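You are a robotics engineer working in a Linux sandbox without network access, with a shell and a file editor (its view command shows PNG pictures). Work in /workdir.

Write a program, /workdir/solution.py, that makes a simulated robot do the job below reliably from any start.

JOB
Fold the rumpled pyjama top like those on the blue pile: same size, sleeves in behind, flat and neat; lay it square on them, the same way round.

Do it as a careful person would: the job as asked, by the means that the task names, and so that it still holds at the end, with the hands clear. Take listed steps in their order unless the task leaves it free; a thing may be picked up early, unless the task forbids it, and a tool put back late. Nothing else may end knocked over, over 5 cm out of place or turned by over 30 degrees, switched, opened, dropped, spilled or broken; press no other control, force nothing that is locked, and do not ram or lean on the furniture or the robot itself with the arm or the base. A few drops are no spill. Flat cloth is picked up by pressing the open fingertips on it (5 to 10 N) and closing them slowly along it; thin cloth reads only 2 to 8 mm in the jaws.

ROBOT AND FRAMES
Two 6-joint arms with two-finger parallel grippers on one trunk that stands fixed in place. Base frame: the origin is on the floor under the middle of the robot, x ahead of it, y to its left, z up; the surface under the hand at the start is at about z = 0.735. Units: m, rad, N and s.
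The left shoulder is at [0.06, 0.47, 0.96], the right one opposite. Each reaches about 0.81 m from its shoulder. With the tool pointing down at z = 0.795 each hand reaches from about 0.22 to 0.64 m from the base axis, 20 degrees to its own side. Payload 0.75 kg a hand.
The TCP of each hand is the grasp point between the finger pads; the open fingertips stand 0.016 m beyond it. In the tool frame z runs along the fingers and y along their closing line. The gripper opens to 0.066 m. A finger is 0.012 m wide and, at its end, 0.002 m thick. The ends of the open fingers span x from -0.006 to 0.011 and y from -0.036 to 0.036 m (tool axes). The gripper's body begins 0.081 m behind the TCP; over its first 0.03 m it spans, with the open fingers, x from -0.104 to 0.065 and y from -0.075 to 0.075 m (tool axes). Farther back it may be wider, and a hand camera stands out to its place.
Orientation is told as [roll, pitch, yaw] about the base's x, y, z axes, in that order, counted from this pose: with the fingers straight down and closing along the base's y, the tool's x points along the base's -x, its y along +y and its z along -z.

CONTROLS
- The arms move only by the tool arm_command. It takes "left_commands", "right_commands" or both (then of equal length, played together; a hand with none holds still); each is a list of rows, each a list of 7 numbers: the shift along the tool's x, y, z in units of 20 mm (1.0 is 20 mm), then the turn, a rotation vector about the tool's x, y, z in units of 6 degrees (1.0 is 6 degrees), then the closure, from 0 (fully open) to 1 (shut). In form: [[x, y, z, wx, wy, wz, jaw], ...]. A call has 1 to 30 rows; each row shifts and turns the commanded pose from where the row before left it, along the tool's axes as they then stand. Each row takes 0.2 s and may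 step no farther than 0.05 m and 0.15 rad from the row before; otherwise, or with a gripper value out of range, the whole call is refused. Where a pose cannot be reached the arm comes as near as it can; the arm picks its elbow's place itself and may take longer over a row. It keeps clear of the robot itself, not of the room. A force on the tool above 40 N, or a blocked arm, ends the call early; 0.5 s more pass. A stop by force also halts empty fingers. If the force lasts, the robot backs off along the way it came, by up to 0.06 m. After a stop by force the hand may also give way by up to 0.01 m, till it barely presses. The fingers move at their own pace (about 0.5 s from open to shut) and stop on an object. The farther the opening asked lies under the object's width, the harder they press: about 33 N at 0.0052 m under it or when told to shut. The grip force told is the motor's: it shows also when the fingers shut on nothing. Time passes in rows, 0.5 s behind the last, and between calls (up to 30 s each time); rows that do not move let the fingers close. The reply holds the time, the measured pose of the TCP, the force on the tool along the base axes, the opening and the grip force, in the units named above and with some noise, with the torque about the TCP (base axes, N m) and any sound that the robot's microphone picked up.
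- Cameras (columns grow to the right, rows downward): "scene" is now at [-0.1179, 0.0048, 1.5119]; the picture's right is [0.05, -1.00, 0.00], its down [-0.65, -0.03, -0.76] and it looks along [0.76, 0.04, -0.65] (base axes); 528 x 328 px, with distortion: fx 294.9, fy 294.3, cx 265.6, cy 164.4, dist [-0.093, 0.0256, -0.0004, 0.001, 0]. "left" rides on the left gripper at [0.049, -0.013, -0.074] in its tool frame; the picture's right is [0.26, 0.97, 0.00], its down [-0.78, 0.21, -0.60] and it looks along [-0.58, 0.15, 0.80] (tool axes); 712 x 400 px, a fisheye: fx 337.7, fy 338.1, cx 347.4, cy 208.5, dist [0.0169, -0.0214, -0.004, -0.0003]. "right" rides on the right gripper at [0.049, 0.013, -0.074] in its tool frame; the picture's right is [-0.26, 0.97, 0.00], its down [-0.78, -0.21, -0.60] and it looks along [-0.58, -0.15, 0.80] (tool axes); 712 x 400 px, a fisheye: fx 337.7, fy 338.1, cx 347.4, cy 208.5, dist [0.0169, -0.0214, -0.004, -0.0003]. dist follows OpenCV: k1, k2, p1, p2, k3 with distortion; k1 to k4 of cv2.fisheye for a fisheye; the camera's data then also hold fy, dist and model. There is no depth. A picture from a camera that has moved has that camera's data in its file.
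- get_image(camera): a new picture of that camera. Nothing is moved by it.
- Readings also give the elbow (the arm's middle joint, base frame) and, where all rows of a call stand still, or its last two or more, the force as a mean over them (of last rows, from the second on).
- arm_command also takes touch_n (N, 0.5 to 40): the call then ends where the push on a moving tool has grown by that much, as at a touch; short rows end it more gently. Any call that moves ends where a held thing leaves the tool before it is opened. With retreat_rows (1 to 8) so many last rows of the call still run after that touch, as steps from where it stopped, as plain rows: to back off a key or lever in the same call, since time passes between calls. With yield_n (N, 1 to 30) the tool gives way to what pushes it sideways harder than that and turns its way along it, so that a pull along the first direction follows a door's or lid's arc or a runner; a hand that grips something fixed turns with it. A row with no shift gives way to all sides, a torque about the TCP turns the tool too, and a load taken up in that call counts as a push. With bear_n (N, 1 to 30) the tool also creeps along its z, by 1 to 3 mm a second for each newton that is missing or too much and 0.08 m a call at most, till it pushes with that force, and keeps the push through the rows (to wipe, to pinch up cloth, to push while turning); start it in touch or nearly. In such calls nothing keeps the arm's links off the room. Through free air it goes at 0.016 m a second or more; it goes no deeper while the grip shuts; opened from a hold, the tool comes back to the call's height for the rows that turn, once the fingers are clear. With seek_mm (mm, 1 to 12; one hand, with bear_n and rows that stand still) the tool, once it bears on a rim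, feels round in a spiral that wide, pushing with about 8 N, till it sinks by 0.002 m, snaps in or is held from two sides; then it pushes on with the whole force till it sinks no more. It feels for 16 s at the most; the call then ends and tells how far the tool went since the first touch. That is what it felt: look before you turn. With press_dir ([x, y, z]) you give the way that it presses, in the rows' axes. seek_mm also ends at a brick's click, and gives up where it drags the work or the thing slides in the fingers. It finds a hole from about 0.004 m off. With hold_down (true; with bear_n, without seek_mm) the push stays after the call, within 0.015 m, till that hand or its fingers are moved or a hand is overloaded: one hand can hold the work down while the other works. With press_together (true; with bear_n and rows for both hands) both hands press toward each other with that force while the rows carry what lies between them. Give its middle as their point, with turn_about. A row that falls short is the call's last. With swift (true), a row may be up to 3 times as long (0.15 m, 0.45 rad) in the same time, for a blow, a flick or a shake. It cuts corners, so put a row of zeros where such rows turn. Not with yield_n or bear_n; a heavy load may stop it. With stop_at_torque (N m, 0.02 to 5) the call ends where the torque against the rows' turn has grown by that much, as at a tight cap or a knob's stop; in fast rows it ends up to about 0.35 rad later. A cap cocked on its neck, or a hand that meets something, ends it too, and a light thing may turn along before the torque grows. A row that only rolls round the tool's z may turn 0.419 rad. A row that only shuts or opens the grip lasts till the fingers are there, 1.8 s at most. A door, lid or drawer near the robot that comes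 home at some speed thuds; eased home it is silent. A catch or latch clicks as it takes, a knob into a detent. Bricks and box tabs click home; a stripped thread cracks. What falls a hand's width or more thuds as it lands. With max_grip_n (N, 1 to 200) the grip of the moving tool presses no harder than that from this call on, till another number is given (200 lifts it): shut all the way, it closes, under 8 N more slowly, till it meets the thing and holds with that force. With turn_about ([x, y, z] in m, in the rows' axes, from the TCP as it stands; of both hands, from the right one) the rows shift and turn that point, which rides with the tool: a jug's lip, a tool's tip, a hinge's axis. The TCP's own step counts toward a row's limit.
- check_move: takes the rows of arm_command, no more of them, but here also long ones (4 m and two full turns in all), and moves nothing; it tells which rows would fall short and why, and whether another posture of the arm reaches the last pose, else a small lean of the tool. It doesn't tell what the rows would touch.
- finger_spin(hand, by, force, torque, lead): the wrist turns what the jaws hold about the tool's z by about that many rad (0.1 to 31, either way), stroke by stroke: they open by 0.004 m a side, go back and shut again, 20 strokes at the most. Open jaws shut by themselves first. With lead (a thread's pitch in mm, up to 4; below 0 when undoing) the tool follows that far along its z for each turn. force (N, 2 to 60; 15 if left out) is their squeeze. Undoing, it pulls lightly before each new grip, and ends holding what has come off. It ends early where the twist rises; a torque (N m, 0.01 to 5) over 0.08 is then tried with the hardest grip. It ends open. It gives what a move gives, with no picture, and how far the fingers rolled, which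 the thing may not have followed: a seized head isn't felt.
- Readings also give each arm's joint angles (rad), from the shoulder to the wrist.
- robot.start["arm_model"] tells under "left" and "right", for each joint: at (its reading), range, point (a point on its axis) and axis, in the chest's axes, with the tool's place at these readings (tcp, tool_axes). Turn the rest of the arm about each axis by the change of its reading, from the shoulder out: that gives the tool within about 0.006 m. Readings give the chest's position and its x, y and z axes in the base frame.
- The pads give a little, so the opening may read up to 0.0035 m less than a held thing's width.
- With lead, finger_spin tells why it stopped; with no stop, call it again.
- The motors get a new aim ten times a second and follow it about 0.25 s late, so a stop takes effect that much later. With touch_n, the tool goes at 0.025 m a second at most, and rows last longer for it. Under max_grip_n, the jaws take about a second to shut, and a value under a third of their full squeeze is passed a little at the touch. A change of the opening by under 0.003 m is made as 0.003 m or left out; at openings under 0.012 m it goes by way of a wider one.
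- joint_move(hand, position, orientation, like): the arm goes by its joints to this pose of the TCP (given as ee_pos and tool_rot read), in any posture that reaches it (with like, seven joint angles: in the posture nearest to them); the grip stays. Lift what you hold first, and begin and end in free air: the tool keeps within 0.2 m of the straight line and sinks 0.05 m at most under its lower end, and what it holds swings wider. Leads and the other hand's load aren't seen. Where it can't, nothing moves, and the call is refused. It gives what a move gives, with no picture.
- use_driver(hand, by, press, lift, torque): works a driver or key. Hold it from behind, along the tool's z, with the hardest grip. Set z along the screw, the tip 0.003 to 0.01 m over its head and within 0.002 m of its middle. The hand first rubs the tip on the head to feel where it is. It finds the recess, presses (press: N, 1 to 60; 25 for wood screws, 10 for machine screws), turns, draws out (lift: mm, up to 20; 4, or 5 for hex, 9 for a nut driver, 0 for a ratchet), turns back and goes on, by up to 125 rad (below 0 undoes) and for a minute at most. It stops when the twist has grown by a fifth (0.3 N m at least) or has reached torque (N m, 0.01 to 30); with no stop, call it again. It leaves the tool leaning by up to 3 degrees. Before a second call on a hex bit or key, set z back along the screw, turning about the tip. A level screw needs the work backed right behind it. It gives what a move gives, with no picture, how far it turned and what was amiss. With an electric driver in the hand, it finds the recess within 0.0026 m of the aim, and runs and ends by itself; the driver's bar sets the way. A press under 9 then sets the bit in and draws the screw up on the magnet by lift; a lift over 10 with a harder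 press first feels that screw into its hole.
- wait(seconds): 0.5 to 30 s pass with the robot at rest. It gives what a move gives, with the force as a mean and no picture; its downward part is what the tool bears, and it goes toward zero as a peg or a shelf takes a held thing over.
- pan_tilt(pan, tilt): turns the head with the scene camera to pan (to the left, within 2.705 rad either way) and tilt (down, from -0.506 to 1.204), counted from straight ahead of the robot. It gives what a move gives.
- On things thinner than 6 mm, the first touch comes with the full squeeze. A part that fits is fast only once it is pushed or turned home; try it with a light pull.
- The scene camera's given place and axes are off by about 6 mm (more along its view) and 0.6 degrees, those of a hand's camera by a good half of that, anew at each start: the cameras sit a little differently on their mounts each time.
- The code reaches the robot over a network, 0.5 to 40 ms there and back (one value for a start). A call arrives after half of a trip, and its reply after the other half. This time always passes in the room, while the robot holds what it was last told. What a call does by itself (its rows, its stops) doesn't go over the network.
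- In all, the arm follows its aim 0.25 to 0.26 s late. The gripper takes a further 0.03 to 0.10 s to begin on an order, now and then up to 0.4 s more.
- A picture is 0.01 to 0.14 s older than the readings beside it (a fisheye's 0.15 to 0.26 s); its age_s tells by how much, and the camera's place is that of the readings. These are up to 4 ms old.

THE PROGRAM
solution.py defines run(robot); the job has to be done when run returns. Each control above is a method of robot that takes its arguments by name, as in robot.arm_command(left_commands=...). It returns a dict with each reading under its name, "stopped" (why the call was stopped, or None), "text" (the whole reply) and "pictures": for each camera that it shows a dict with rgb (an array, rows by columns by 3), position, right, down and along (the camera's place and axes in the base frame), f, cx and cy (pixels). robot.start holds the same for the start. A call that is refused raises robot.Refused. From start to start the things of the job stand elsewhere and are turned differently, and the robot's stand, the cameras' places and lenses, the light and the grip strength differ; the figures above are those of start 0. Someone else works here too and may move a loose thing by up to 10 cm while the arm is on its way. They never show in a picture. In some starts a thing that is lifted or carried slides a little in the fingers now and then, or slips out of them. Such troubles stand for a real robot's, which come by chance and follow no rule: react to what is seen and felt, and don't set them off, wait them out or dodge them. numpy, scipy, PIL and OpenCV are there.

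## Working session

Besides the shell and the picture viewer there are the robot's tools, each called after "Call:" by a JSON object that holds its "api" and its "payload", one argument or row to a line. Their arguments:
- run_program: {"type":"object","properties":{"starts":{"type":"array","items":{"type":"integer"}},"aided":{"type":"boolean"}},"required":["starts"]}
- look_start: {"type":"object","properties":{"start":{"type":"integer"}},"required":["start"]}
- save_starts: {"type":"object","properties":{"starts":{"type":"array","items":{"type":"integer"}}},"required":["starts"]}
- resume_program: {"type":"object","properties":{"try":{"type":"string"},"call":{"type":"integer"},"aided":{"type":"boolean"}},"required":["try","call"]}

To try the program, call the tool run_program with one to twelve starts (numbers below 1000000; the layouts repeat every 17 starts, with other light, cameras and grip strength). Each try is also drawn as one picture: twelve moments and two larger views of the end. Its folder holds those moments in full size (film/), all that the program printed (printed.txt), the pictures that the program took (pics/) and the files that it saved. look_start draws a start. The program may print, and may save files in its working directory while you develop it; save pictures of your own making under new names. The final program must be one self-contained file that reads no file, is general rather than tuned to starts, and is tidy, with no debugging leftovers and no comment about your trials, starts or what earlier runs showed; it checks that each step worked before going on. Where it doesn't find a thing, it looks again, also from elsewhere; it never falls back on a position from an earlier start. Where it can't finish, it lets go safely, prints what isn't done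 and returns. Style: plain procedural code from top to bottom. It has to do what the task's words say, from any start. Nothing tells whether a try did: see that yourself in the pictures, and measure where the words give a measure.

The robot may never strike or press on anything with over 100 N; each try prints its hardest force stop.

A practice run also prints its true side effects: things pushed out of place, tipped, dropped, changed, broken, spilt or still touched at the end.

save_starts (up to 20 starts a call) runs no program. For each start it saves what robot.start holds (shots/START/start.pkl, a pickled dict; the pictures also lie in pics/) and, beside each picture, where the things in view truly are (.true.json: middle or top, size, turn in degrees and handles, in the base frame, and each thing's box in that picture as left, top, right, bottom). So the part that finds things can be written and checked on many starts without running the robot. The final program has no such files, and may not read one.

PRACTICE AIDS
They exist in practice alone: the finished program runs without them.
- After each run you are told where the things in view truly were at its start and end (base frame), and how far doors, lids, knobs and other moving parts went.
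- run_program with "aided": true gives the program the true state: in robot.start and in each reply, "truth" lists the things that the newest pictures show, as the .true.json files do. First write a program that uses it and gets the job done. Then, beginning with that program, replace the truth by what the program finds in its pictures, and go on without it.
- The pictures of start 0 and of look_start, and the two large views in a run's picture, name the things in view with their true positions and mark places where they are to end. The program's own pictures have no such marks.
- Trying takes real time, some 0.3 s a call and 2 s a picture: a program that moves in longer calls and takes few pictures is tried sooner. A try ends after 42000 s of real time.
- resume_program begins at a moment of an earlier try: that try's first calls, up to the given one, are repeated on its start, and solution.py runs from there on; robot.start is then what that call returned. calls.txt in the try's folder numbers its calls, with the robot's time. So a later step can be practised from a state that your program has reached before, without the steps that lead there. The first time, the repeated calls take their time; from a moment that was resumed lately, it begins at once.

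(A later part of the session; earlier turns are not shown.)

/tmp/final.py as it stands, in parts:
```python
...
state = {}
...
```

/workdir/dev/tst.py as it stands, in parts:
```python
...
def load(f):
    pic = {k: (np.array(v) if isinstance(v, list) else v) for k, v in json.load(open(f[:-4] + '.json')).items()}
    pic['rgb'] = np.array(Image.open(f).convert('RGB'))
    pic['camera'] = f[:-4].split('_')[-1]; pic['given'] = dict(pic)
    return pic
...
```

View /workdir/pics/a.png

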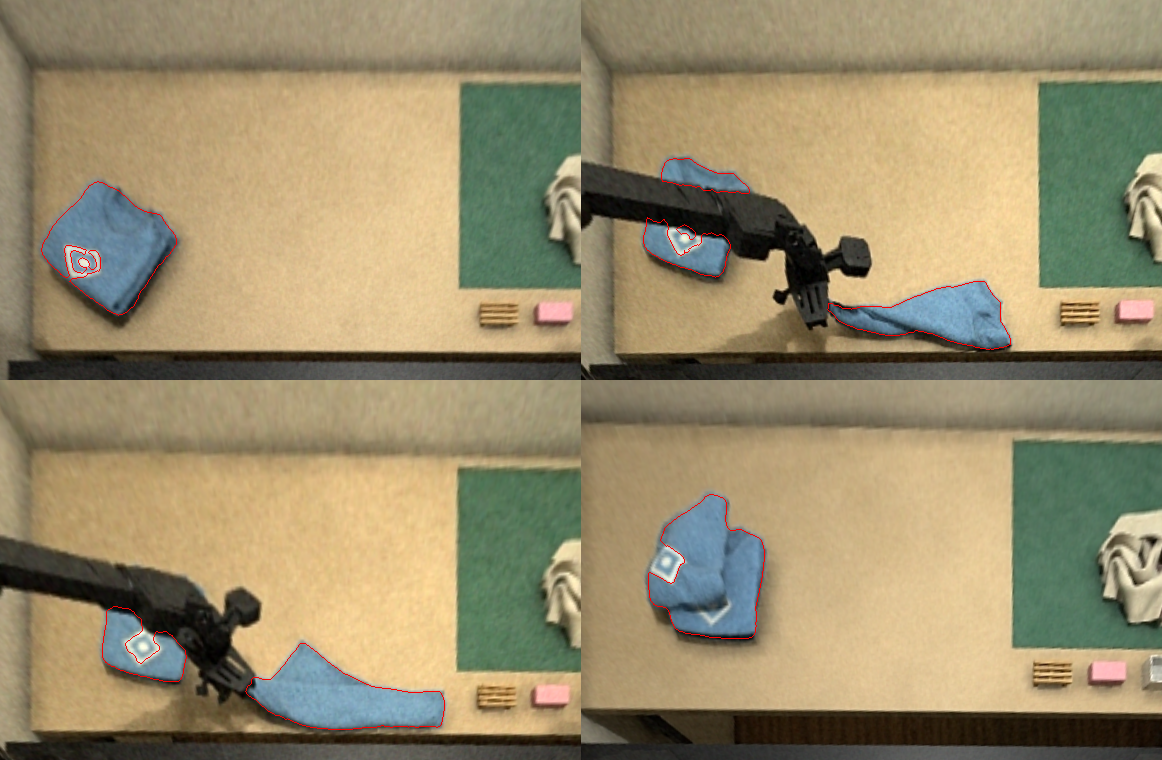

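```bash
cd /workdir/dev; grep -E "slide| fine " ../runs/051_start175/log.txt | sed -E "s/np.float(32|64)//g" | cut -c1-260; awk '$1>238 && $1<305' ../runs/051_start173/log.txt | grep -v -E " pile | fine |find_again" | cut -c1-230
```

```text
   3.8     5 fine {'score': (1.052089), 'centre': array([0.46, 0.26]), 'angle': (0.43633231299858233)}
  12.0    39 < slide (left, {score:1.052, centre:[0.46 0.26], angle:0.436}, 0.777, {score:1.052, centre:[0.46  0.388], angle:0.436}) -> {centre:[0.46  0.392], angle:0.436}
  14.2    42 fine {'score': (1.1576643), 'centre': array([0.471, 0.406]), 'angle': (0.3860804821736463), 'size': array([0.204, 0.171])}
  14.2    44 fine {'score': (1.1559069), 'centre': array([0.471, 0.406]), 'angle': (0.383850547593652), 'size': array([0.204, 0.171])}
  98.0  1728 fine {'score': (1.1796327), 'centre': array([0.474, 0.412]), 'angle': (0.3888229012443463), 'size': array([0.206, 0.172])}
 122.6  2013 fine {'score': (1.1495059), 'centre': array([0.472, 0.412]), 'angle': (0.3858484206780699), 'size': array([0.205, 0.172])}
 149.9  2339 fine {'score': (1.1605687), 'centre': array([0.472, 0.412]), 'angle': (0.39252006733746736), 'size': array([0.205, 0.172])}
 173.4  2690 fine {'score': (1.1601336), 'centre': array([0.471, 0.412]), 'angle': (0.3875817866490233), 'size': array([0.206, 0.172])}
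 185.0  2910 < slide (right, {centre:[ 0.392 -0.016], angle:-1.519, size:[0.21  0.175], fill:0.982}, 0.745, {centre:[ 0.43  -0.135], angle:3.192}) -> {centre:[ 0.433 -0.144], angle:-3.114}
 187.8  2914 fine {'score': (1.1599994), 'centre': array([0.471, 0.412]), 'angle': (0.38811285135615314), 'size': array([0.206, 0.172])}
 197.2  2928 < slide (left, {score:1.160, centre:[0.471 0.412], angle:0.388, size:[0.206 0.172]}, 0.777, {centre:[0.39 0.11], angle:0.000}) -> {centre:[0.388 0.104], angle:-0.086}
 200.1  2932 fine {'score': (1.1100892), 'centre': array([0.39 , 0.098]), 'angle': (-0.0805648958120583), 'size': array([0.209, 0.171])}
 253.5  3665 fine {'score': (1.206965), 'centre': array([0.398, 0.1  ]), 'angle': (-0.10283140547933024), 'size': array([0.224, 0.177])}
 262.5  3808 < slide (left, {score:1.207, centre:[0.398 0.1  ], angle:-0.103, size:[0.224 0.177]}, 0.790, {score:1.052, centre:[0.46 0.26], angle:0.436}) -> {centre:[0.461 0.262], angle:0.490}
 264.9  3812 fine {'score': (1.2518685), 'centre': array([0.47 , 0.252]), 'angle': (0.4747226024729069), 'size': array([0.225, 0.184])}
 239.1  3532   #144 14  l[ 0.392 -0.078  0.756] e[  1. -11.   7.] F[ 0. -4. 13.] w7.4 q4=-0.4
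 242.7  3630   #145 15  r[ 0.381 -0.209  0.751] e[-1. -1.  0.] F[-7. -9. 13.] w4.3 q4=-0.8
 243.9  3671   #146 1  r[ 0.383 -0.208  0.753] e[ 2.  1. -1.] F[-1. -2.  0.] w15.3 q4=-0.8
 245.5  3714   #147 5  r[ 0.363 -0.2    0.756] e[ 1.  2. -1.] F[-2. -2.  6.] w66.1 q4=-0.1
 248.7  3794   #148 14  r[ 0.383 -0.201  0.751] e[-9.  1.  1.] F[ 2. -2.  1.] w12.4 q4=-0.6 !! stopped in row 13 (right hand): the force on the tool passed its limit at 51 N (the readings are from after the stop); the commanded po
 254.2  3906   #149 1  r[ 0.383 -0.2    0.751] e[0. 0. 0.] F[2. 1. 2.] w4.9 q4=-0.6
 255.5  3932   #150 1  r[ 0.387 -0.195  0.762] e[4. 6. 8.] F[-3. -3. -7.] w14.8 q4=-0.5
 257.0  3962   #151 5  r[ 0.372 -0.191  0.76 ] e[-0.  4.  3.] F[-6. -6.  5.] w66.1 q4=-0.0
 260.4  4032   #152 14  r[ 0.409 -0.185  0.752] e[ 7. 10.  2.] F[-7. -7. 17.] w5.0 q4=-0.9
 261.4  4049   #153 1  l[ 0.396 -0.079  0.759] e[  5. -11.   3.] F[ 2. -0.  2.] w32.9 q4=-0.4 r[ 0.416 -0.184  0.756] e[14. 10.  4.] F[ 4. -2. 12.] w31.0 q4=-0.9
 262.7  4068   #154 4  l[ 0.394 -0.077  0.859] e[  3. -10.  13.] F[ 1. -1. -6.] w33.3 q4=-0.4 r[ 0.406 -0.19   0.835] e[ 3.  5. -7.] F[-1. -4. -7.] w33.1 q4=-0.5
 262.7  4068 < pinch ({left:{spot:[ 0.366 -0.072], yaw:1.508, lean:[ 0.188 -0.192], out:[-0.998  0.062], dip:0.200, opening:0.066, cost:0.032, inner:[ 0.4   -0.073], scoop -> False
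 262.7  4068 < lift_packet ({pic:<pic>, mask:<(380, 581)>, print:<(380, 581)>, hidden:<(380, 581)>, z:0.743}, {centre:[ 0.441 -0.137], angle:-3.204, size:[0.228 0.177], fill:0.9 -> None
 266.5  4072   #155 16  l[0.242 0.497 1.015] e[  2.  -3. -15.] F[ 3. -1. -7.] w66.1 q4=0.1 r[ 0.242 -0.498  1.02 ] e[  2.   2. -10.] F[ 1.  1. -8.] w63.9 q4=0.0
 266.5  4072   #156 pic ['179_scene'] pile
 266.5  4073 < find_packet (<(380, 581)>, -3.204) -> {centre:[ 0.481 -0.13 ], angle:-3.152, size:[0.222 0.176], fill:0.915}
 270.6  4079   #157 14  r[ 0.476 -0.129  0.767] e[-7. -1. -6.] F[4. 4. 4.] w63.9 q4=0.0
 270.6  4080   #158 pic ['181_scene'] pile
 270.6  4080 bare 39 1575
 273.2  4133   #159 10  r[ 0.423 -0.133  0.76 ] e[  7.   2. -13.] F[14.  8. 16.] w64.3 q4=-0.0
 274.6  4153   #160 4  r[ 0.414 -0.134  0.858] e[ -2.   0. -12.] F[-1. -2. -6.] w63.9 q4=0.0
 274.6  4153 < slide (right, {centre:[ 0.481 -0.13 ], angle:-3.152, size:[0.222 0.176], fill:0.915}, 0.745, {centre:[ 0.43  -0.135], angle:3.192}) -> {centre:[ 0.423 -0.136], angle:-3.053}
 277.6  4156   #161 12  l[0.24  0.501 1.029] e[-0.  1. -1.] F[-6.  1. -7.] w66.1 q4=0.0 r[ 0.24  -0.502  1.019] e[  0.  -2. -11.] F[ 2.  1. -8.] w63.9 q4=0.0
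 277.6  4157   #162 pic ['185_scene'] pile
 277.6  4157 < find_packet (<(380, 581)>, -3.053) -> {centre:[ 0.418 -0.136], angle:-3.036, size:[0.223 0.176], fill:0.924}
 282.8  4161   #163 19  l[ 0.327 -0.077  0.789] e[-6.  2. -6.] F[ 0. -3.  4.] w66.1 q4=-0.1 r[ 0.343 -0.208  0.791] e[-4. -0. -4.] F[4. 3. 5.] w63.9 q4=0.1
 282.8  4162   #164 pic ['187_left']
 282.8  4163   #165 pic ['188_right']
 284.2  4168   #166 3  l[ 0.329 -0.082  0.761] e[-1. -4.  4.] F[ 0. -2.  4.] w66.1 q4=-0.1 r[ 0.341 -0.213  0.757] e[-1.  1.  0.] F[3. 4. 5.] w63.9 q4=0.1
 287.6  4213   #167 14  l[ 0.36  -0.084  0.756] e[ 1. -8.  6.] F[ 1. -4. 11.] w8.3 q4=-0.5
 290.7  4258   #168 14  r[ 0.354 -0.215  0.75 ] e[-19.  -7.  -0.] F[-2. -2.  6.] w11.5 q4=-0.3 !! stopped in row 13 (right hand): the force on the tool passed its limit at 55 N (the readings are from after the stop); the commanded
 296.2  4338   #169 1  r[ 0.353 -0.215  0.75 ] e[-1.  0.  0.] F[-3. -2.  1.] w3.2 q4=-0.3
 297.0  4349   #170 1  r[ 0.356 -0.213  0.758] e[2. 2. 4.] F[ 2.  3. -8.] w15.3 q4=-0.3
 298.6  4369   #171 5  r[ 0.352 -0.203  0.761] e[0. 2. 5.] F[-6. -6.  5.] w65.9 q4=0.1
 302.5  4427   #172 14  r[ 0.387 -0.193  0.751] e[5. 7. 1.] F[-8. -8. 14.] w6.7 q4=-0.5
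 302.5  4427 < pinch ({left:{spot:[ 0.367 -0.089], yaw:1.676, lean:[ 0.218 -0.158], out:[-0.994 -0.105], dip:0.200, opening:0.066, cost:0.032, inner:[ 0.37 -0.08], scoop:0 -> True
 302.5  4428   #173 pic ['197_scene'] pile
 302.5  4429   #174 pic ['198_left']
 302.5  4431   #175 pic ['199_right']
 304.0  4453   #176 4  l[ 0.379 -0.089  0.825] e[ 1. -6.  5.] F[-1.  4. -5.] w7.6 q4=-0.2 r[ 0.407 -0.187  0.817] e[ 3.  5. -3.] F[-3. -1. -8.] w6.1 q4=0.1
 304.0  4454   #177 pic ['201_scene'] pile
 304.0  4454 bare 0 958
```

```bash
cd /workdir/dev; python3 - <<'EOF'
import pickle
st=pickle.load(open('/workdir/runs/049_start150/state.pkl','rb')); print(st['truth']); print(st['true_pile'])
EOF
ls ../runs/049_start150 ../runs/051_start172 ../runs/051_start172/film
```

```text
{'name': 'rumpled pyjama top', 'centre': [0.553, 0.388, 0.789], 'corners': [[0.448, 0.458, 0.784], [0.481, 0.289, 0.802], [0.665, 0.311, 0.786], [0.632, 0.496, 0.773]], 'top_z': 0.819, 'own_corners': [[0.632, 0.444, 0.791], [0.654, 0.374, 0.787], [0.564, 0.439, 0.785], [0.587, 0.332, 0.793]], 'lies_open': 0.26, 'neck': [0.656, 0.407, 0.786]}
[{'name': 'folded pyjama top', 'centre': [0.558, 0.385, 0.766], 'size': [0.189, 0.229, 0.021], 'yaw': -82.0, 'tilt': 0, 'foot_top_z': [0.756, 0.777]}, {'name': 'folded pyjama top', 'centre': [0.569, 0.395, 0.745], 'size': [0.189, 0.229, 0.021], 'yaw': -84.0, 'tilt': 0, 'foot_top_z': [0.733, 0.757]}]
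../runs/049_start150:
calls.txt
film
film.png
log.txt
pics
printed.txt
solution.py
state.pkl

../runs/051_start172:
calls.txt
film
film.png
log.txt
pics
printed.txt
solution.py
state.pkl

../runs/051_start172/film:
00_0s.png
01_28s.png
02_50s.png
03_82s.png
04_107s.png
05_130s.png
06_159s.png
07_191s.png
08_211s.png
09_238s.png
10_248s.png
11_257s.png
```

```bash
cd /workdir/dev; head -3 hm.py ly.py st.py hl.py tv.py fv.py | cut -c1-200; python3 hm.py 49; python3 ly.py 49; python3 st.py 49; python3 st.py 50
```

```text
==> hm.py <==
# hm.py RUN... : hem-to-nape on the table before the scoop, lack, packet size, jaws
import re,sys,glob,numpy as np
for r in sys.argv[1:]:

==> ly.py <==
# ly.py RUN... : lays with the left hand holding: where it is in the fit, truth
import re,sys,glob,numpy as np
names=['hemA','hemB','slvA','slvB','nape']

==> st.py <==
# st.py RUN : hem and nape relative to the hands through the stacking
import re,sys,glob,numpy as np
for r in sys.argv[1:]:

==> hl.py <==
# hl.py RUN START... : each two-handed hang (scene crop) above the lay that followed
exec(open('/workdir/dev/tst.py').read())
ims=[]; r=int(sys.argv[1])

==> tv.py <==
# tv.py RUN START[:t0:t1]... : hang of each turn above the survey that followed
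exec(open('/workdir/dev/tst.py').read())
ims=[]; r=int(sys.argv[1])

==> fv.py <==
# fv.py RUN START... : stacking stage: packet survey, grips, hang, laid, result (scene + hand)
exec(open('/workdir/dev/tst.py').read())
ims=[]; r=int(sys.argv[1])
049_start136  lack   13 L 216 W 173 nape  -3 hem-nape  47  23 l9.3 r4.7 r7.7 
        pile: fold-nape 196 hem-nape 23 12 fold -116
049_start137  lack    3 L 227 W 178 nape   7 hem-nape  38  27 l7.5 r8.7 
        pile: fold-nape 181 hem-nape 5 -6 fold -101
049_start139  lack    4 L 225 W 174 nape   1 hem-nape  37  19 l7.8 r8.5 
        pile: fold-nape 189 hem-nape 2 -5 fold -97
049_start140  lack   -4 L 213 W 179 nape   3 hem-nape  28   8 l8.8 r7.6 
049_start140  lack   -5 L 222 W 178 nape   5 hem-nape  28  26 l9.0 r7.6 
        pile: fold-nape 198 hem-nape 12 11 fold -93
049_start141  lack   15 L 231 W 180 nape  -3 hem-nape  35  50 l4.9 r8.0 l7.3 
        pile: fold-nape 203 hem-nape 7 33 fold -104
049_start143  lack   19 L 233 W 186 nape   4 hem-nape  35  36 l8.4 r7.7 
        pile: fold-nape 201 hem-nape 20 15 fold -105
049_start144  lack   11 L 232 W 176 nape   1 hem-nape  50  40 l6.7 r7.4 
        pile: fold-nape 195 hem-nape 13 16 fold -105
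049_start146  lack  -17 L 220 W 171 nape  -2 hem-nape  38  25 l7.3 r3.3 r6.6 
        pile: fold-nape 190 hem-nape 9 11 fold -101
049_start148  lack   17 L 224 W 177 nape   0 hem-nape  46  34 l8.6 r7.3 
        pile: fold-nape 185 hem-nape 11 2 fold -102
049_start149  lack    3 L 223 W 176 nape   6 hem-nape  29  24 l8.3 r7.3 
        pile: fold-nape 188 hem-nape 1 4 fold -93
049_start150  lack   10 L 224 W 173 nape   6 hem-nape  38  24 l7.8 r8.3 
        pile: fold-nape 192 hem-nape 18 4 fold -97
049_start152  lack    8 L 230 W 176 nape   0 hem-nape  47  41 l4.8 l9.3 
        pile: fold-nape 197 hem-nape 23 12 fold -92
049_start136  t55   0.20 ang -100 hand -0.169 -0.414 sho0.0 sle0.0 sid0.0 nec0.0/0.8 | hemB far slvA nape err 111 next 0.20 
049_start136  t103  0.42 ang -46  hand  0.141 -0.342 sho1.0 sle1.0 sid0.6 nec1.0/1.0 | hemA far slvB nape err 13 next 0.53 SP
049_start137  t57   0.47 ang -44  hand  0.161 -0.390 sho1.0 sle1.0 sid0.7 nec1.0/1.0 | hemB far slvA nape err 8 next 0.72 SP
049_start139  t58   0.46 ang -40  hand  0.154 -0.355 sho1.0 sle1.0 sid0.5 nec1.0/1.0 | hemB far slvA nape err 11 next 0.80 SP
049_start139  t241  0.28 ang -45  hand  0.147 -0.320 sho1.0 sle1.0 sid0.6 nec0.8/0.0 | hemB far slvA nape err 19 next 0.76 SP
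049_start140  t80   0.41 ang -44  hand  0.152 -0.382 sho1.0 sle1.0 sid0.6 nec1.0/1.0 | hemB far slvA nape err 20 next 0.64 SP
049_start140  t344  0.33 ang -38  hand  0.203 -0.318 sho1.0 sle1.0 sid0.2 nec1.0/1.0 | hemA far slvB nape err 12 next 0.52 SP
049_start140  t429  0.39 ang -49  hand  0.149 -0.356 sho1.0 sle1.0 sid0.5 nec1.0/1.0 | hemA far slvB nape err 10 next 0.73 SP
049_start141  t86   0.36 ang -53  hand  0.117 -0.354 sho1.0 sle1.0 sid0.5 nec1.0/1.0 | hemB far slvA nape err 6 next 0.70 SP
049_start143  t61   0.44 ang -45  hand  0.161 -0.407 sho1.0 sle1.0 sid0.8 nec1.0/0.9 | hemB far slvA nape err 9 next 0.71 SP
049_start144  t55   0.45 ang -45  hand  0.152 -0.381 sho1.0 sle1.0 sid0.7 nec1.0/1.0 | hemB far slvA nape err 4 next 0.62 SP
049_start146  t59   0.45 ang -42  hand  0.168 -0.381 sho1.0 sle1.0 sid0.6 nec1.0/1.0 | hemB far slvA nape err 11 next 0.80 SP
049_start148  t71   0.47 ang -40  hand  0.142 -0.370 sho1.0 sle1.0 sid0.6 nec1.0/1.0 | hemB far slvA nape err 18 next 0.65 SP
049_start149  t71   0.43 ang -43  hand  0.166 -0.367 sho1.0 sle1.0 sid0.6 nec1.0/0.9 | hemB far slvA nape err 14 next 0.82 SP
049_start150  t55   0.46 ang -45  hand  0.165 -0.396 sho1.0 sle1.0 sid0.6 nec1.0/1.0 | hemB far slvA nape err 4 next 0.75 SP
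049_start152  t57   0.37 ang -47  hand  0.176 -0.342 sho1.0 sle1.0 sid0.5 nec1.0/1.0 | hemB far slvA nape err 5 next 0.66 SP
136 T hem   48/-53 nape   83/-72 cuff  -12 |S hem   -1/ -2 nape   26/-14 cuff  -33 |H hem   -1/ -4 nape  -17/  3 cuff  -42 |W hem   31/-24 nape   49/-24 cuff  -43 |E hem   31/-23 nape   49/-29 cuff  -43
137 T hem   43/-68 nape   76/-79 cuff  -14 |S hem    4/ -5 nape   24/-14 cuff  -28 |H hem    2/ -1 nape  -14/ -9 cuff  -39 |W hem   35/-29 nape   37/-26 cuff  -40 |E hem   35/-29 nape   37/-25 cuff  -41
139 T hem   51/-55 nape   81/-76 cuff  -19 |S hem    2/ 18 nape   18/-20 cuff  -36 |H hem    5/ 20 nape  -20/ -8 cuff  -32 |W hem   49/-20 nape   42/-17 cuff  -33 |E hem   50/-22 nape   47/-25 cuff  -33
140 T hem   60/-66 nape   78/-70 cuff  -12 |S hem   14/  6 nape   18/-20 cuff  -35 |H hem   -8/  7 nape  -13/-14 cuff  -23 |W hem   56/-27 nape   61/-23 cuff  -22 |E hem   57/-30 nape   64/-26 cuff  -22
140 T hem   49/-58 nape   77/-70 cuff  -14 |S hem    6/ 12 nape   19/-25 cuff  -31 |H hem    1/ 14 nape  -15/-12 cuff  -19 |W hem   48/-21 nape   60/-25 cuff  -19 |E hem   49/-25 nape   62/-29 cuff  -18
141 T hem   44/-60 nape   86/-77 cuff   -8 |S hem   -4/  0 nape   17/-25 cuff  -26 |H hem    6/ -0 nape  -18/ -3 cuff  -45 |W hem   29/-28 nape   47/-35 cuff  -44 |E hem   29/-29 nape   48/-37 cuff  -44
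143 T hem   45/-53 nape   82/-72 cuff    4 |S hem   -2/  8 nape   22/-18 cuff  -15 |H hem   10/  0 nape   -7/ -6 cuff  -19 |W hem   33/-29 nape   51/-33 cuff  -18 |E hem   33/-29 nape   51/-34 cuff  -18
144 T hem   34/-58 nape   79/-73 cuff  -19 |S hem   -7/  7 nape   24/-19 cuff  -33 |H hem   14/  6 nape  -18/  6 cuff  -39 |W hem   35/-28 nape   50/-32 cuff  -40 |E hem   36/-28 nape   50/-37 cuff  -40
146 T hem   56/-74 nape   87/-79 cuff   -3 |S hem   18/ -7 nape   42/-18 cuff  -27 |H hem   -2/  5 nape  -25/ -4 cuff  -39 |W hem   40/-24 nape   49/-17 cuff  -38 |E hem   40/-24 nape   50/-18 cuff  -38
148 T hem   32/-64 nape   73/-77 cuff  -28 |S hem    1/ -2 nape   26/-19 cuff  -38 |H hem    3/  2 nape  -20/ -6 cuff  -46 |W hem   34/-32 nape   40/-21 cuff  -47 |E hem   34/-33 nape   41/-22 cuff  -46
149 T hem   56/-63 nape   82/-75 cuff   -1 |S hem   11/  6 nape   28/-12 cuff  -24 |H hem    5/ 12 nape  -19/  1 cuff  -30 |W hem   45/-26 nape   46/-24 cuff  -31 |E hem   46/-28 nape   49/-26 cuff  -30
150 T hem   49/-64 nape   80/-74 cuff  -12 |S hem    2/  8 nape   21/-15 cuff  -29 |H hem    5/  9 nape  -15/ -7 cuff  -32 |W hem   39/-25 nape   49/-22 cuff  -32 |E hem   40/-25 nape   50/-25 cuff  -32
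152 T hem   22/-67 nape   66/-79 cuff  -24 |S hem   -9/  4 nape    4/-17 cuff  -26 |H hem    2/  5 nape  -14/ -8 cuff  -28 |W hem   36/-25 nape   48/-19 cuff  -26 |E hem   36/-25 nape   54/-27 cuff  -26
155 T hem   51/-62 nape   98/-77 cuff    4 |S hem   11/  6 nape   27/-41 cuff  -22 |H hem   -5/  8 nape  -36/-14 cuff   -9 |W hem   53/-31 nape   -2/ -7 cuff   -8 |E hem   53/-32 nape   74/-39 cuff   -8
159 T hem   41/-60 nape   97/-75 cuff   -4 |S hem   -1/  5 nape   21/-49 cuff  -25 |H hem    2/  8 nape  -42/-15 cuff  -12 |W hem   46/-32 nape   30/ -9 cuff    1 |E hem   46/-33 nape   93/-39 cuff    1
162 T hem   66/-58 nape  104/-73 cuff   12 |S hem   13/ 12 nape   27/-41 cuff  -19 |H hem   -8/ 10 nape  -31/ -8 cuff   -9 |W hem   57/-24 nape   74/-25 cuff  -10 |E hem   57/-24 nape   75/-25 cuff  -10
164 T hem   32/-65 nape   88/-79 cuff  -11 |S hem   -9/ -4 nape   25/-34 cuff  -30 |H hem    7/ -7 nape  -26/-10 cuff  -15 |W hem   29/-30 nape   44/ -9 cuff  -14 |E hem   29/-30 nape   59/-34 cuff  -14
168 T hem   47/-67 nape  114/-82 cuff   14 |S hem   -2/ -6 nape   37/-23 cuff  -24 |H hem  -10/-22 nape  -30/-10 cuff  -18 |W hem    8/-39 nape   66/-37 cuff  -14 |E hem    8/-39 nape   66/-37 cuff  -14
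```

```bash
cd /workdir/dev; ls; wc -l p*.py; cat p6_pile.py
```

```text
air.py
air2.py
all.py
base0.py
base1.py
build.sh
ck.py
e.sh
en.py
ev.sh
fake.py
final.py
fits.py
fr.py
fr2.py
fr3.py
fs.py
fv.py
grid.py
hang.py
hh.py
hl.py
hm.py
hooks.py
hp.py
hv.py
jw.py
lg.sh
look.py
lv.py
ly.py
mont.py
nk.py
offs.py
old
p1_core.py
p2_table.py
p2_zfit.py
p3_air.py
p4_pinch.py
p5_fold.py
p6_pile.py
p8_begin.py
pe.py
pe2.py
pk.py
plot.py
pw.py
raw.py
res.py
rl.sh
seq.py
sim1.py
sim2.py
sim3.py
sim4.py
sim5.py
sim6.py
sim7.py
sm.sh
sp.py
st.py
sub.py
sv.py
sw.py
sw2.py
sz.py
te.py
tr.py
tst.py
tt.sh
tv.py
two.py
undef.py
x10.py
x11.py
x12.py
x13.py
x14.py
x15.py
x16.py
x17.py
x4.py
x5.py
x6.py
x7.py
x8.py
x9.py
xc.py
xr.py
xt.py
xv.py
zoom.py
  372 p1_core.py
  169 p2_table.py
  123 p2_zfit.py
  191 p3_air.py
  148 p4_pinch.py
  211 p5_fold.py
  252 p6_pile.py
  123 p8_begin.py
   15 pe.py
   17 pe2.py
   20 pk.py
   13 plot.py
   28 pw.py
 1682 total


# ---------------------------------------------------------------- onto the pile

LANE_WIDTH = 0.53       # the room for spreading and folding
PRINT_BACK = 0.05       # from the middle of a folded top to its print
PRESS_DEPTH = 0.07      # so far the aim of a pressing hand may sink below what it touches
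SCOOP_DEPTH = 0.069     # so much of the open end is gathered, to catch the hem too
BULGE = 0.04            # how high the print lies on a fresh fold


def find_packet(mask, near_angle):
    """The rectangle around the folded top: its middle, its heading, its size and how well the top fills it."""
    cloth = MAP_XY[mask]
    boxes = []
    for angle in near_angle + np.radians(np.arange(-40, 41)):
        ends = np.percentile(np.stack(box_coordinates(0.0, angle, cloth)), [1, 99], axis=1)
        size = (ends[1] - ends[0]) / 0.98
        middle = ends.mean(axis=0) @ np.stack([direction(angle), direction(angle + np.pi / 2)])
        boxes.append({"centre": middle, "angle": angle, "size": size, "fill": len(cloth) * CELL ** 2 / size.prod()})
    return max(boxes, key=lambda box: box["fill"])


def print_centre(pic, box, z):
    """The middle of the pale print on a folded top that lies at height z; None if it doesn't show."""
    near = box["centre"] - PRINT_BACK * direction(box["angle"])
    grid = np.stack(np.meshgrid(*[np.arange(-100, 101) * 0.001] * 2, indexing="ij"), axis=-1)
    points = np.dstack([near + grid, np.full(grid.shape[:2], z)])
    blue, light = sample(pic, blueness(pic), points), sample(pic, hues(pic)[2], points)
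    if (blue > 0.7).mean() < 0.2:
        return None
    pale = (blue < 0.6) & (light > 1.15 * np.median(light[blue > 0.7]))
    labels, _ = ndimage.label(pale)
    pale &= ~np.isin(labels, np.hstack([labels[0], labels[-1], labels[:, 0], labels[:, -1]]))
    if pale.sum() < 700:
        return None
    corners = cv2.minAreaRect(np.argwhere(largest(ndimage.binary_closing(pale, iterations=4))).astype(np.float32))
    return near + (np.array(corners[0]) - 100) * 0.001


def face_of(pic, box, z):
    """A folded top's face in millimetre cells: their places in the box, their log brightness and which are plain cloth."""
    grid = np.stack(np.meshgrid(*[np.arange(-130, 131) * 0.001] * 2, indexing="ij"), axis=-1)
    points = box["centre"] + grid @ np.stack([direction(box["angle"]), direction(box["angle"] + np.pi / 2)])
    points = np.dstack([points, np.full(grid.shape[:2], z)])
    plain = ndimage.binary_erosion(sample(pic, blueness(pic), points) > 0.6, iterations=5)
    nearest = ndimage.distance_transform_edt(~plain, return_distances=False, return_indices=True)
    return grid, sample(pic, np.log(hues(pic)[2]), points)[tuple(nearest)], plain


def collar_seam(grid, light, plain):
    """How plainly the dark arc of the collar's seam shows on a face, and where its lowest point lies."""
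    lines = plain * np.clip(ndimage.gaussian_filter(light, 5) - ndimage.gaussian_filter(light, 1.5), -0.03, 0.03)
    allowed = (np.abs(grid - [0.05, 0.0]) < [0.04, 0.06]).all(axis=-1)
    turn, best = np.linspace(-1.35, 1.35, 41), (0.0, 0.0, 0.0)
    for width in (44, 50, 56):
        for depth in (40, 50, 60):
            arc = np.zeros((141, 141), np.float32)
            arc[np.rint(70 + depth * (1 - np.cos(turn))).astype(int), np.rint(70 + width * np.sin(turn)).astype(int)] = 1
            score = allowed * cv2.filter2D(lines, -1, arc / arc.sum())
            best = max(best, (score.max(), *grid[np.unravel_index(score.argmax(), score.shape)]))
    return best[0], np.array(best[1:])


def creased_area(grid, light, plain):
    """How much of the middle of a face lies in the shade of creases."""
    light = ndimage.gaussian_filter(light, 1)
    shaded = plain & (ndimage.grey_closing(light, size=21) - light > 0.2)
    return (shaded & (np.abs(grid - [-0.012, 0.0]) < [0.057, 0.07]).all(axis=-1)).sum() * 0.001 ** 2


def still_there(box, z):
    """Whether a folded top still lies where it was seen, as far as the arm leaves it in view."""
    pic = picture("scene")
    along, across = box_coordinates(box["centre"], box["angle"])
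    rim = (np.abs(beyond_folded_top(along, across) + 0.027) < 0.007) & (np.hypot(along + PRINT_BACK, across) > 0.065)
    rim &= sample(pic, lit_pixels(pic), map_points(z)) > 0.9
    bare = sample(pic, blueness(pic), map_points(z))[rim] < 0.25
    note('bare', bare.sum(), len(bare))
    return bare.sum() <= 0.12 * len(bare)


def out_of_place(box, goal, distance, angle):
    return np.linalg.norm(box["centre"] - goal["centre"]) > distance or abs(wrap(box["angle"] - goal["angle"])) > angle


def slide(hand, box, top, goal):
    """Press the open fingertips on the middle of a flat thing and move it over the table.

    Returns roughly where it got to, or None if it no longer lay where it was seen."""
    spot, turn = box["centre"], wrap(goal["angle"] - box["angle"])
    way = goal["centre"] - spot + 0.016 * unit(goal["centre"] - spot)       # the hand and the thing lag behind
    turn += 0.1 * np.tanh(turn / 0.1)
    yaw = (arm_heading(hand, spot) + arm_heading(hand, spot + way) - turn) / 2

    def pose(share, height):
        point, angles = tip_pose(hand, spot + share * way, top - TABLE_Z - PRESS_DEPTH, yaw + share * turn, (0.0, 0.0))
        return point + (PRESS_DEPTH + height) * UP, angles, 0.0
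    follow({hand: pose(0.0, 0.1)}, {hand: pose(0.0, 0.012)})
    reached = None
    if still_there(box, top):
        count = int(max(np.linalg.norm(way) / 0.02, abs(turn) / 0.09)) + 1
        shares = np.append(np.zeros(5), np.linspace(0, 1, min(count + 1, 25)))
        play({hand: [pose(share, 0.012) for share in shares]}, bear_n=14.0)
        share = np.clip((measured(hand)[0][:2] - spot) @ way / (way @ way), 0, 1)
        reached = {"centre": spot + share * way, "angle": box["angle"] + share * turn}
    rise([hand], 0.11)
    return reached


def slide_pile(goal):
    reached = slide("left", state["pile"], pile_top(), goal)
    if reached:
        state["home"] = state["home"] or state["pile"]
        state["pile"] = reached


def make_room():
    """Slide the pile to where it stood, or so much farther to the left as the spread top needs."""
    for _ in range(3):
        if survey(0.02) is None:
            return
        home = state["home"] or state["pile"]
        lack = LANE_WIDTH - (right_end(home) - state["lane"][0])
        goal = dict(home, centre=home["centre"] + [0.0, max(lack, 0.0)])
        if not out_of_place(state["pile"], goal, 0.05, 0.4):
            return
        slide_pile(goal)


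def return_pile():
    """Slide the pile back to where it stood; True if it is seen there."""
    for _ in range(4):
        park()
        seen = locate_pile(table_picture())
        if not state["home"] or not out_of_place(state["pile"], state["home"], 0.03, 0.3):
            state["home"] = None
            return seen
        slide_pile(state["home"])
    park()
    return False


def lift_packet(view, packet):
    """Scoop up both corners of the folded top's open end and lift it clear; the grips, or None."""
    end, grips = packet["angle"], {}
    for hand in HANDS:
        aside = end - SIDE[hand] * np.pi / 2
        inner = packet["centre"] + (packet["size"][0] / 2 - SCOOP_DEPTH) * direction(end)
        inner += min(way_out(view["mask"], inner, aside) - SIDE_INSET, 0.063) * direction(aside)
        grip = plan_edge_grip(hand, inner, end, FULL_OPENING, 0.3, SIDE[hand] * np.pi / 2, dip=0.2)
        grips[hand] = grip and dict(grip, scoop=0.25, inward=-0.008 * direction(aside) - 0.01 * direction(end))
    if not pinch(grips, view, BOTH_HALVES, BOTH_HALVES):
        return None
    note_view(HANDS)
    way_back = [{hand: state["aim"][hand] for hand in HANDS}]
    for way, height in ((0.015, 0.07), (0.06, packet["size"][0])):
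        way_back.insert(0, {hand: grip_pose(hand, grip, height, -way * direction(end)) for hand, grip in grips.items()})
        follow(way_back[0], step=0.035)
        if not all(holding(hand, BOTH_HALVES - 0.0005) for hand in HANDS) or height < 0.1 and not still_there(state["pile"], PILE_TOP):
            follow(*way_back[1:], step=0.03)
            wipe_off({hand: direction(end) for hand in HANDS}, 0.066)
            return None
    return grips


def lay_on_pile(packet, grips):
    """Lower the hanging packet's fold onto the pile's and draw the rest over it, front up; again if it lies amiss."""
    pile, hanging = state["pile"], packet["size"][0] - SCOOP_DEPTH
    pivot = pile["centre"] + (PILE_SIZE[0] / 2 - SCOOP_DEPTH) * direction(pile["angle"])

    def over_pile(angle, way, height):
        poses = {}
        for hand, grip in grips.items():
            along, across = box_coordinates(packet["centre"], packet["angle"], grip["inner"])
            share = (along + packet["size"][0] / 2) / hanging
            spot = (pivot + grip["offset"] + (share * (way + hanging) - hanging) * direction(angle)
                    + (0.003 * SIDE[hand] - across) * direction(angle + np.pi / 2))
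            spot[0] = max(spot[0], CHEST_FRONT)
            poses[hand] = tip_pose(hand, spot, PILE_TOP - TABLE_Z + share * height, grip["yaw"] + wrap(angle - packet["angle"] - np.pi),
                                   0.03 * direction(arm_heading(hand, spot)) + APART * direction(angle - SIDE[hand] * np.pi / 2))
        return poses
    angle, arc = pile["angle"], [(-0.015 - hanging, hanging), (-0.125, 0.135), (-0.025, 0.055)]
    for attempt in range(3):
        follow(*[over_pile(angle, *step) for step in arc[::-1] if attempt],
               over_pile(angle, -0.01 - hanging, hanging + 0.05), step=0.03, rest=2)
        if not all(holding(hand) for hand in HANDS):
            put_down()
            return False
        settle(HANDS)
        note_view()
        follow(*[over_pile(angle, *step) for step in arc], over_pile(angle, -0.002, 0.024), step=0.025)
        settle(HANDS)
        pic = picture("scene")
        over = np.maximum(outline_of(pic, pile, PILE_TOP + 0.02) - state["bare"], 0)
        aside = np.array([over[1, 1:3].mean() - over[3, 4:6].mean(), over[1, 4:].mean() - over[3, :3].mean()])
        spot = print_centre(pic, pile, PILE_TOP + BULGE)
        ahead = 0.0 if spot is None else (spot - state["print"]) @ direction(angle)
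        note('over', aside, round(ahead, 3), str(np.round(over * 1000).astype(int).tolist()))
        if np.abs(aside).max() < 0.01 and abs(ahead) < 0.013:
            break
        pivot = pivot - np.clip(ahead, -0.035, 0.035) * direction(angle) - np.clip(aside[0], -0.02, 0.02) * direction(angle + np.pi / 2)
        angle += np.clip((aside[1] - aside[0]) / 0.2, -0.15, 0.15)
    wipe_off({"left": direction(angle + 0.1), "right": direction(angle - 0.3)}, 0.08)
    return True


def smooth_out():
    """Stroke lightly over the collar of the top on the pile, in case it has stayed up."""
    pile = state["pile"]
    along = direction(pile["angle"])

    def pose(way, aside, height):
        spot = pile["centre"] + way * along + aside * direction(pile["angle"] + np.pi / 2)
        return {"left": (*tip_pose("left", spot, PILE_TOP - TABLE_Z + height, pile["angle"], 0.15 * along), 0.0)}
    park(["right"])
    for aside in (0.02, -0.02):
        follow(pose(0.02, 0.5 * aside, 0.09), pose(0.02, 0.5 * aside, 0.03), rest=1)
        settle(["left"])
        follow(pose(0.125, aside, 0.018), step=0.016)
        rise(["left"], 0.07)


def lies_square():
    """Whether the top on the pile is smooth, has its print and its collar over the pile's own, and nothing of it sticks out."""
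    park()
    pic, pile = table_picture(), state["pile"]
    spot = print_centre(pic, pile, PILE_TOP + BULGE)
    face = face_of(pic, pile, PILE_TOP + BULGE / 2)
    (seam, collar), (own_seam, own_collar) = collar_seam(*face), state["collar"]
    over = outline_of(pic, pile, pile_top()) - state["bare"]
    stray = cloth_map(pic, pile_top())[0] & ~pile_shadow(pic, pile, pile_top(), 0.018)
    stray = ndimage.binary_opening(stray, np.ones((3, 3))).sum() * CELL ** 2
    note('square', spot is not None and np.array(box_coordinates(state["print"], pile["angle"], spot)), stray, 'collar', round(seam / own_seam, 2), collar - own_collar, creased_area(*face), str(np.round(over * 1000).astype(int).tolist()))
    inspect()
    if spot is None or (np.abs(box_coordinates(state["print"], pile["angle"], spot)) > 0.023).any():
        return False
    if seam < 0.56 * own_seam or (np.abs(collar - own_collar) > 0.021).any() or creased_area(*face) > 0.00015:
        return False
    return stray < 0.0003 and over[0].max() < 0.036 and over[1:].max() < 0.022 and (over[1] + over[3, ::-1]).max() < 0.028


def take_off_pile():
    """Lift a badly laid top off the pile and put it down beside it."""
    hand = "right" if state["pile"]["centre"][1] < 0.2 else "left"
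    for height in (0.007, 0.001):
        if grab(hand, state["pile"]["centre"], PILE_TOP + height):
            follow({hand: (at(place(hand), 1.25), tilted(1.0))})
            put_down()
            state["stacked"] = False
            return True
    return False
```

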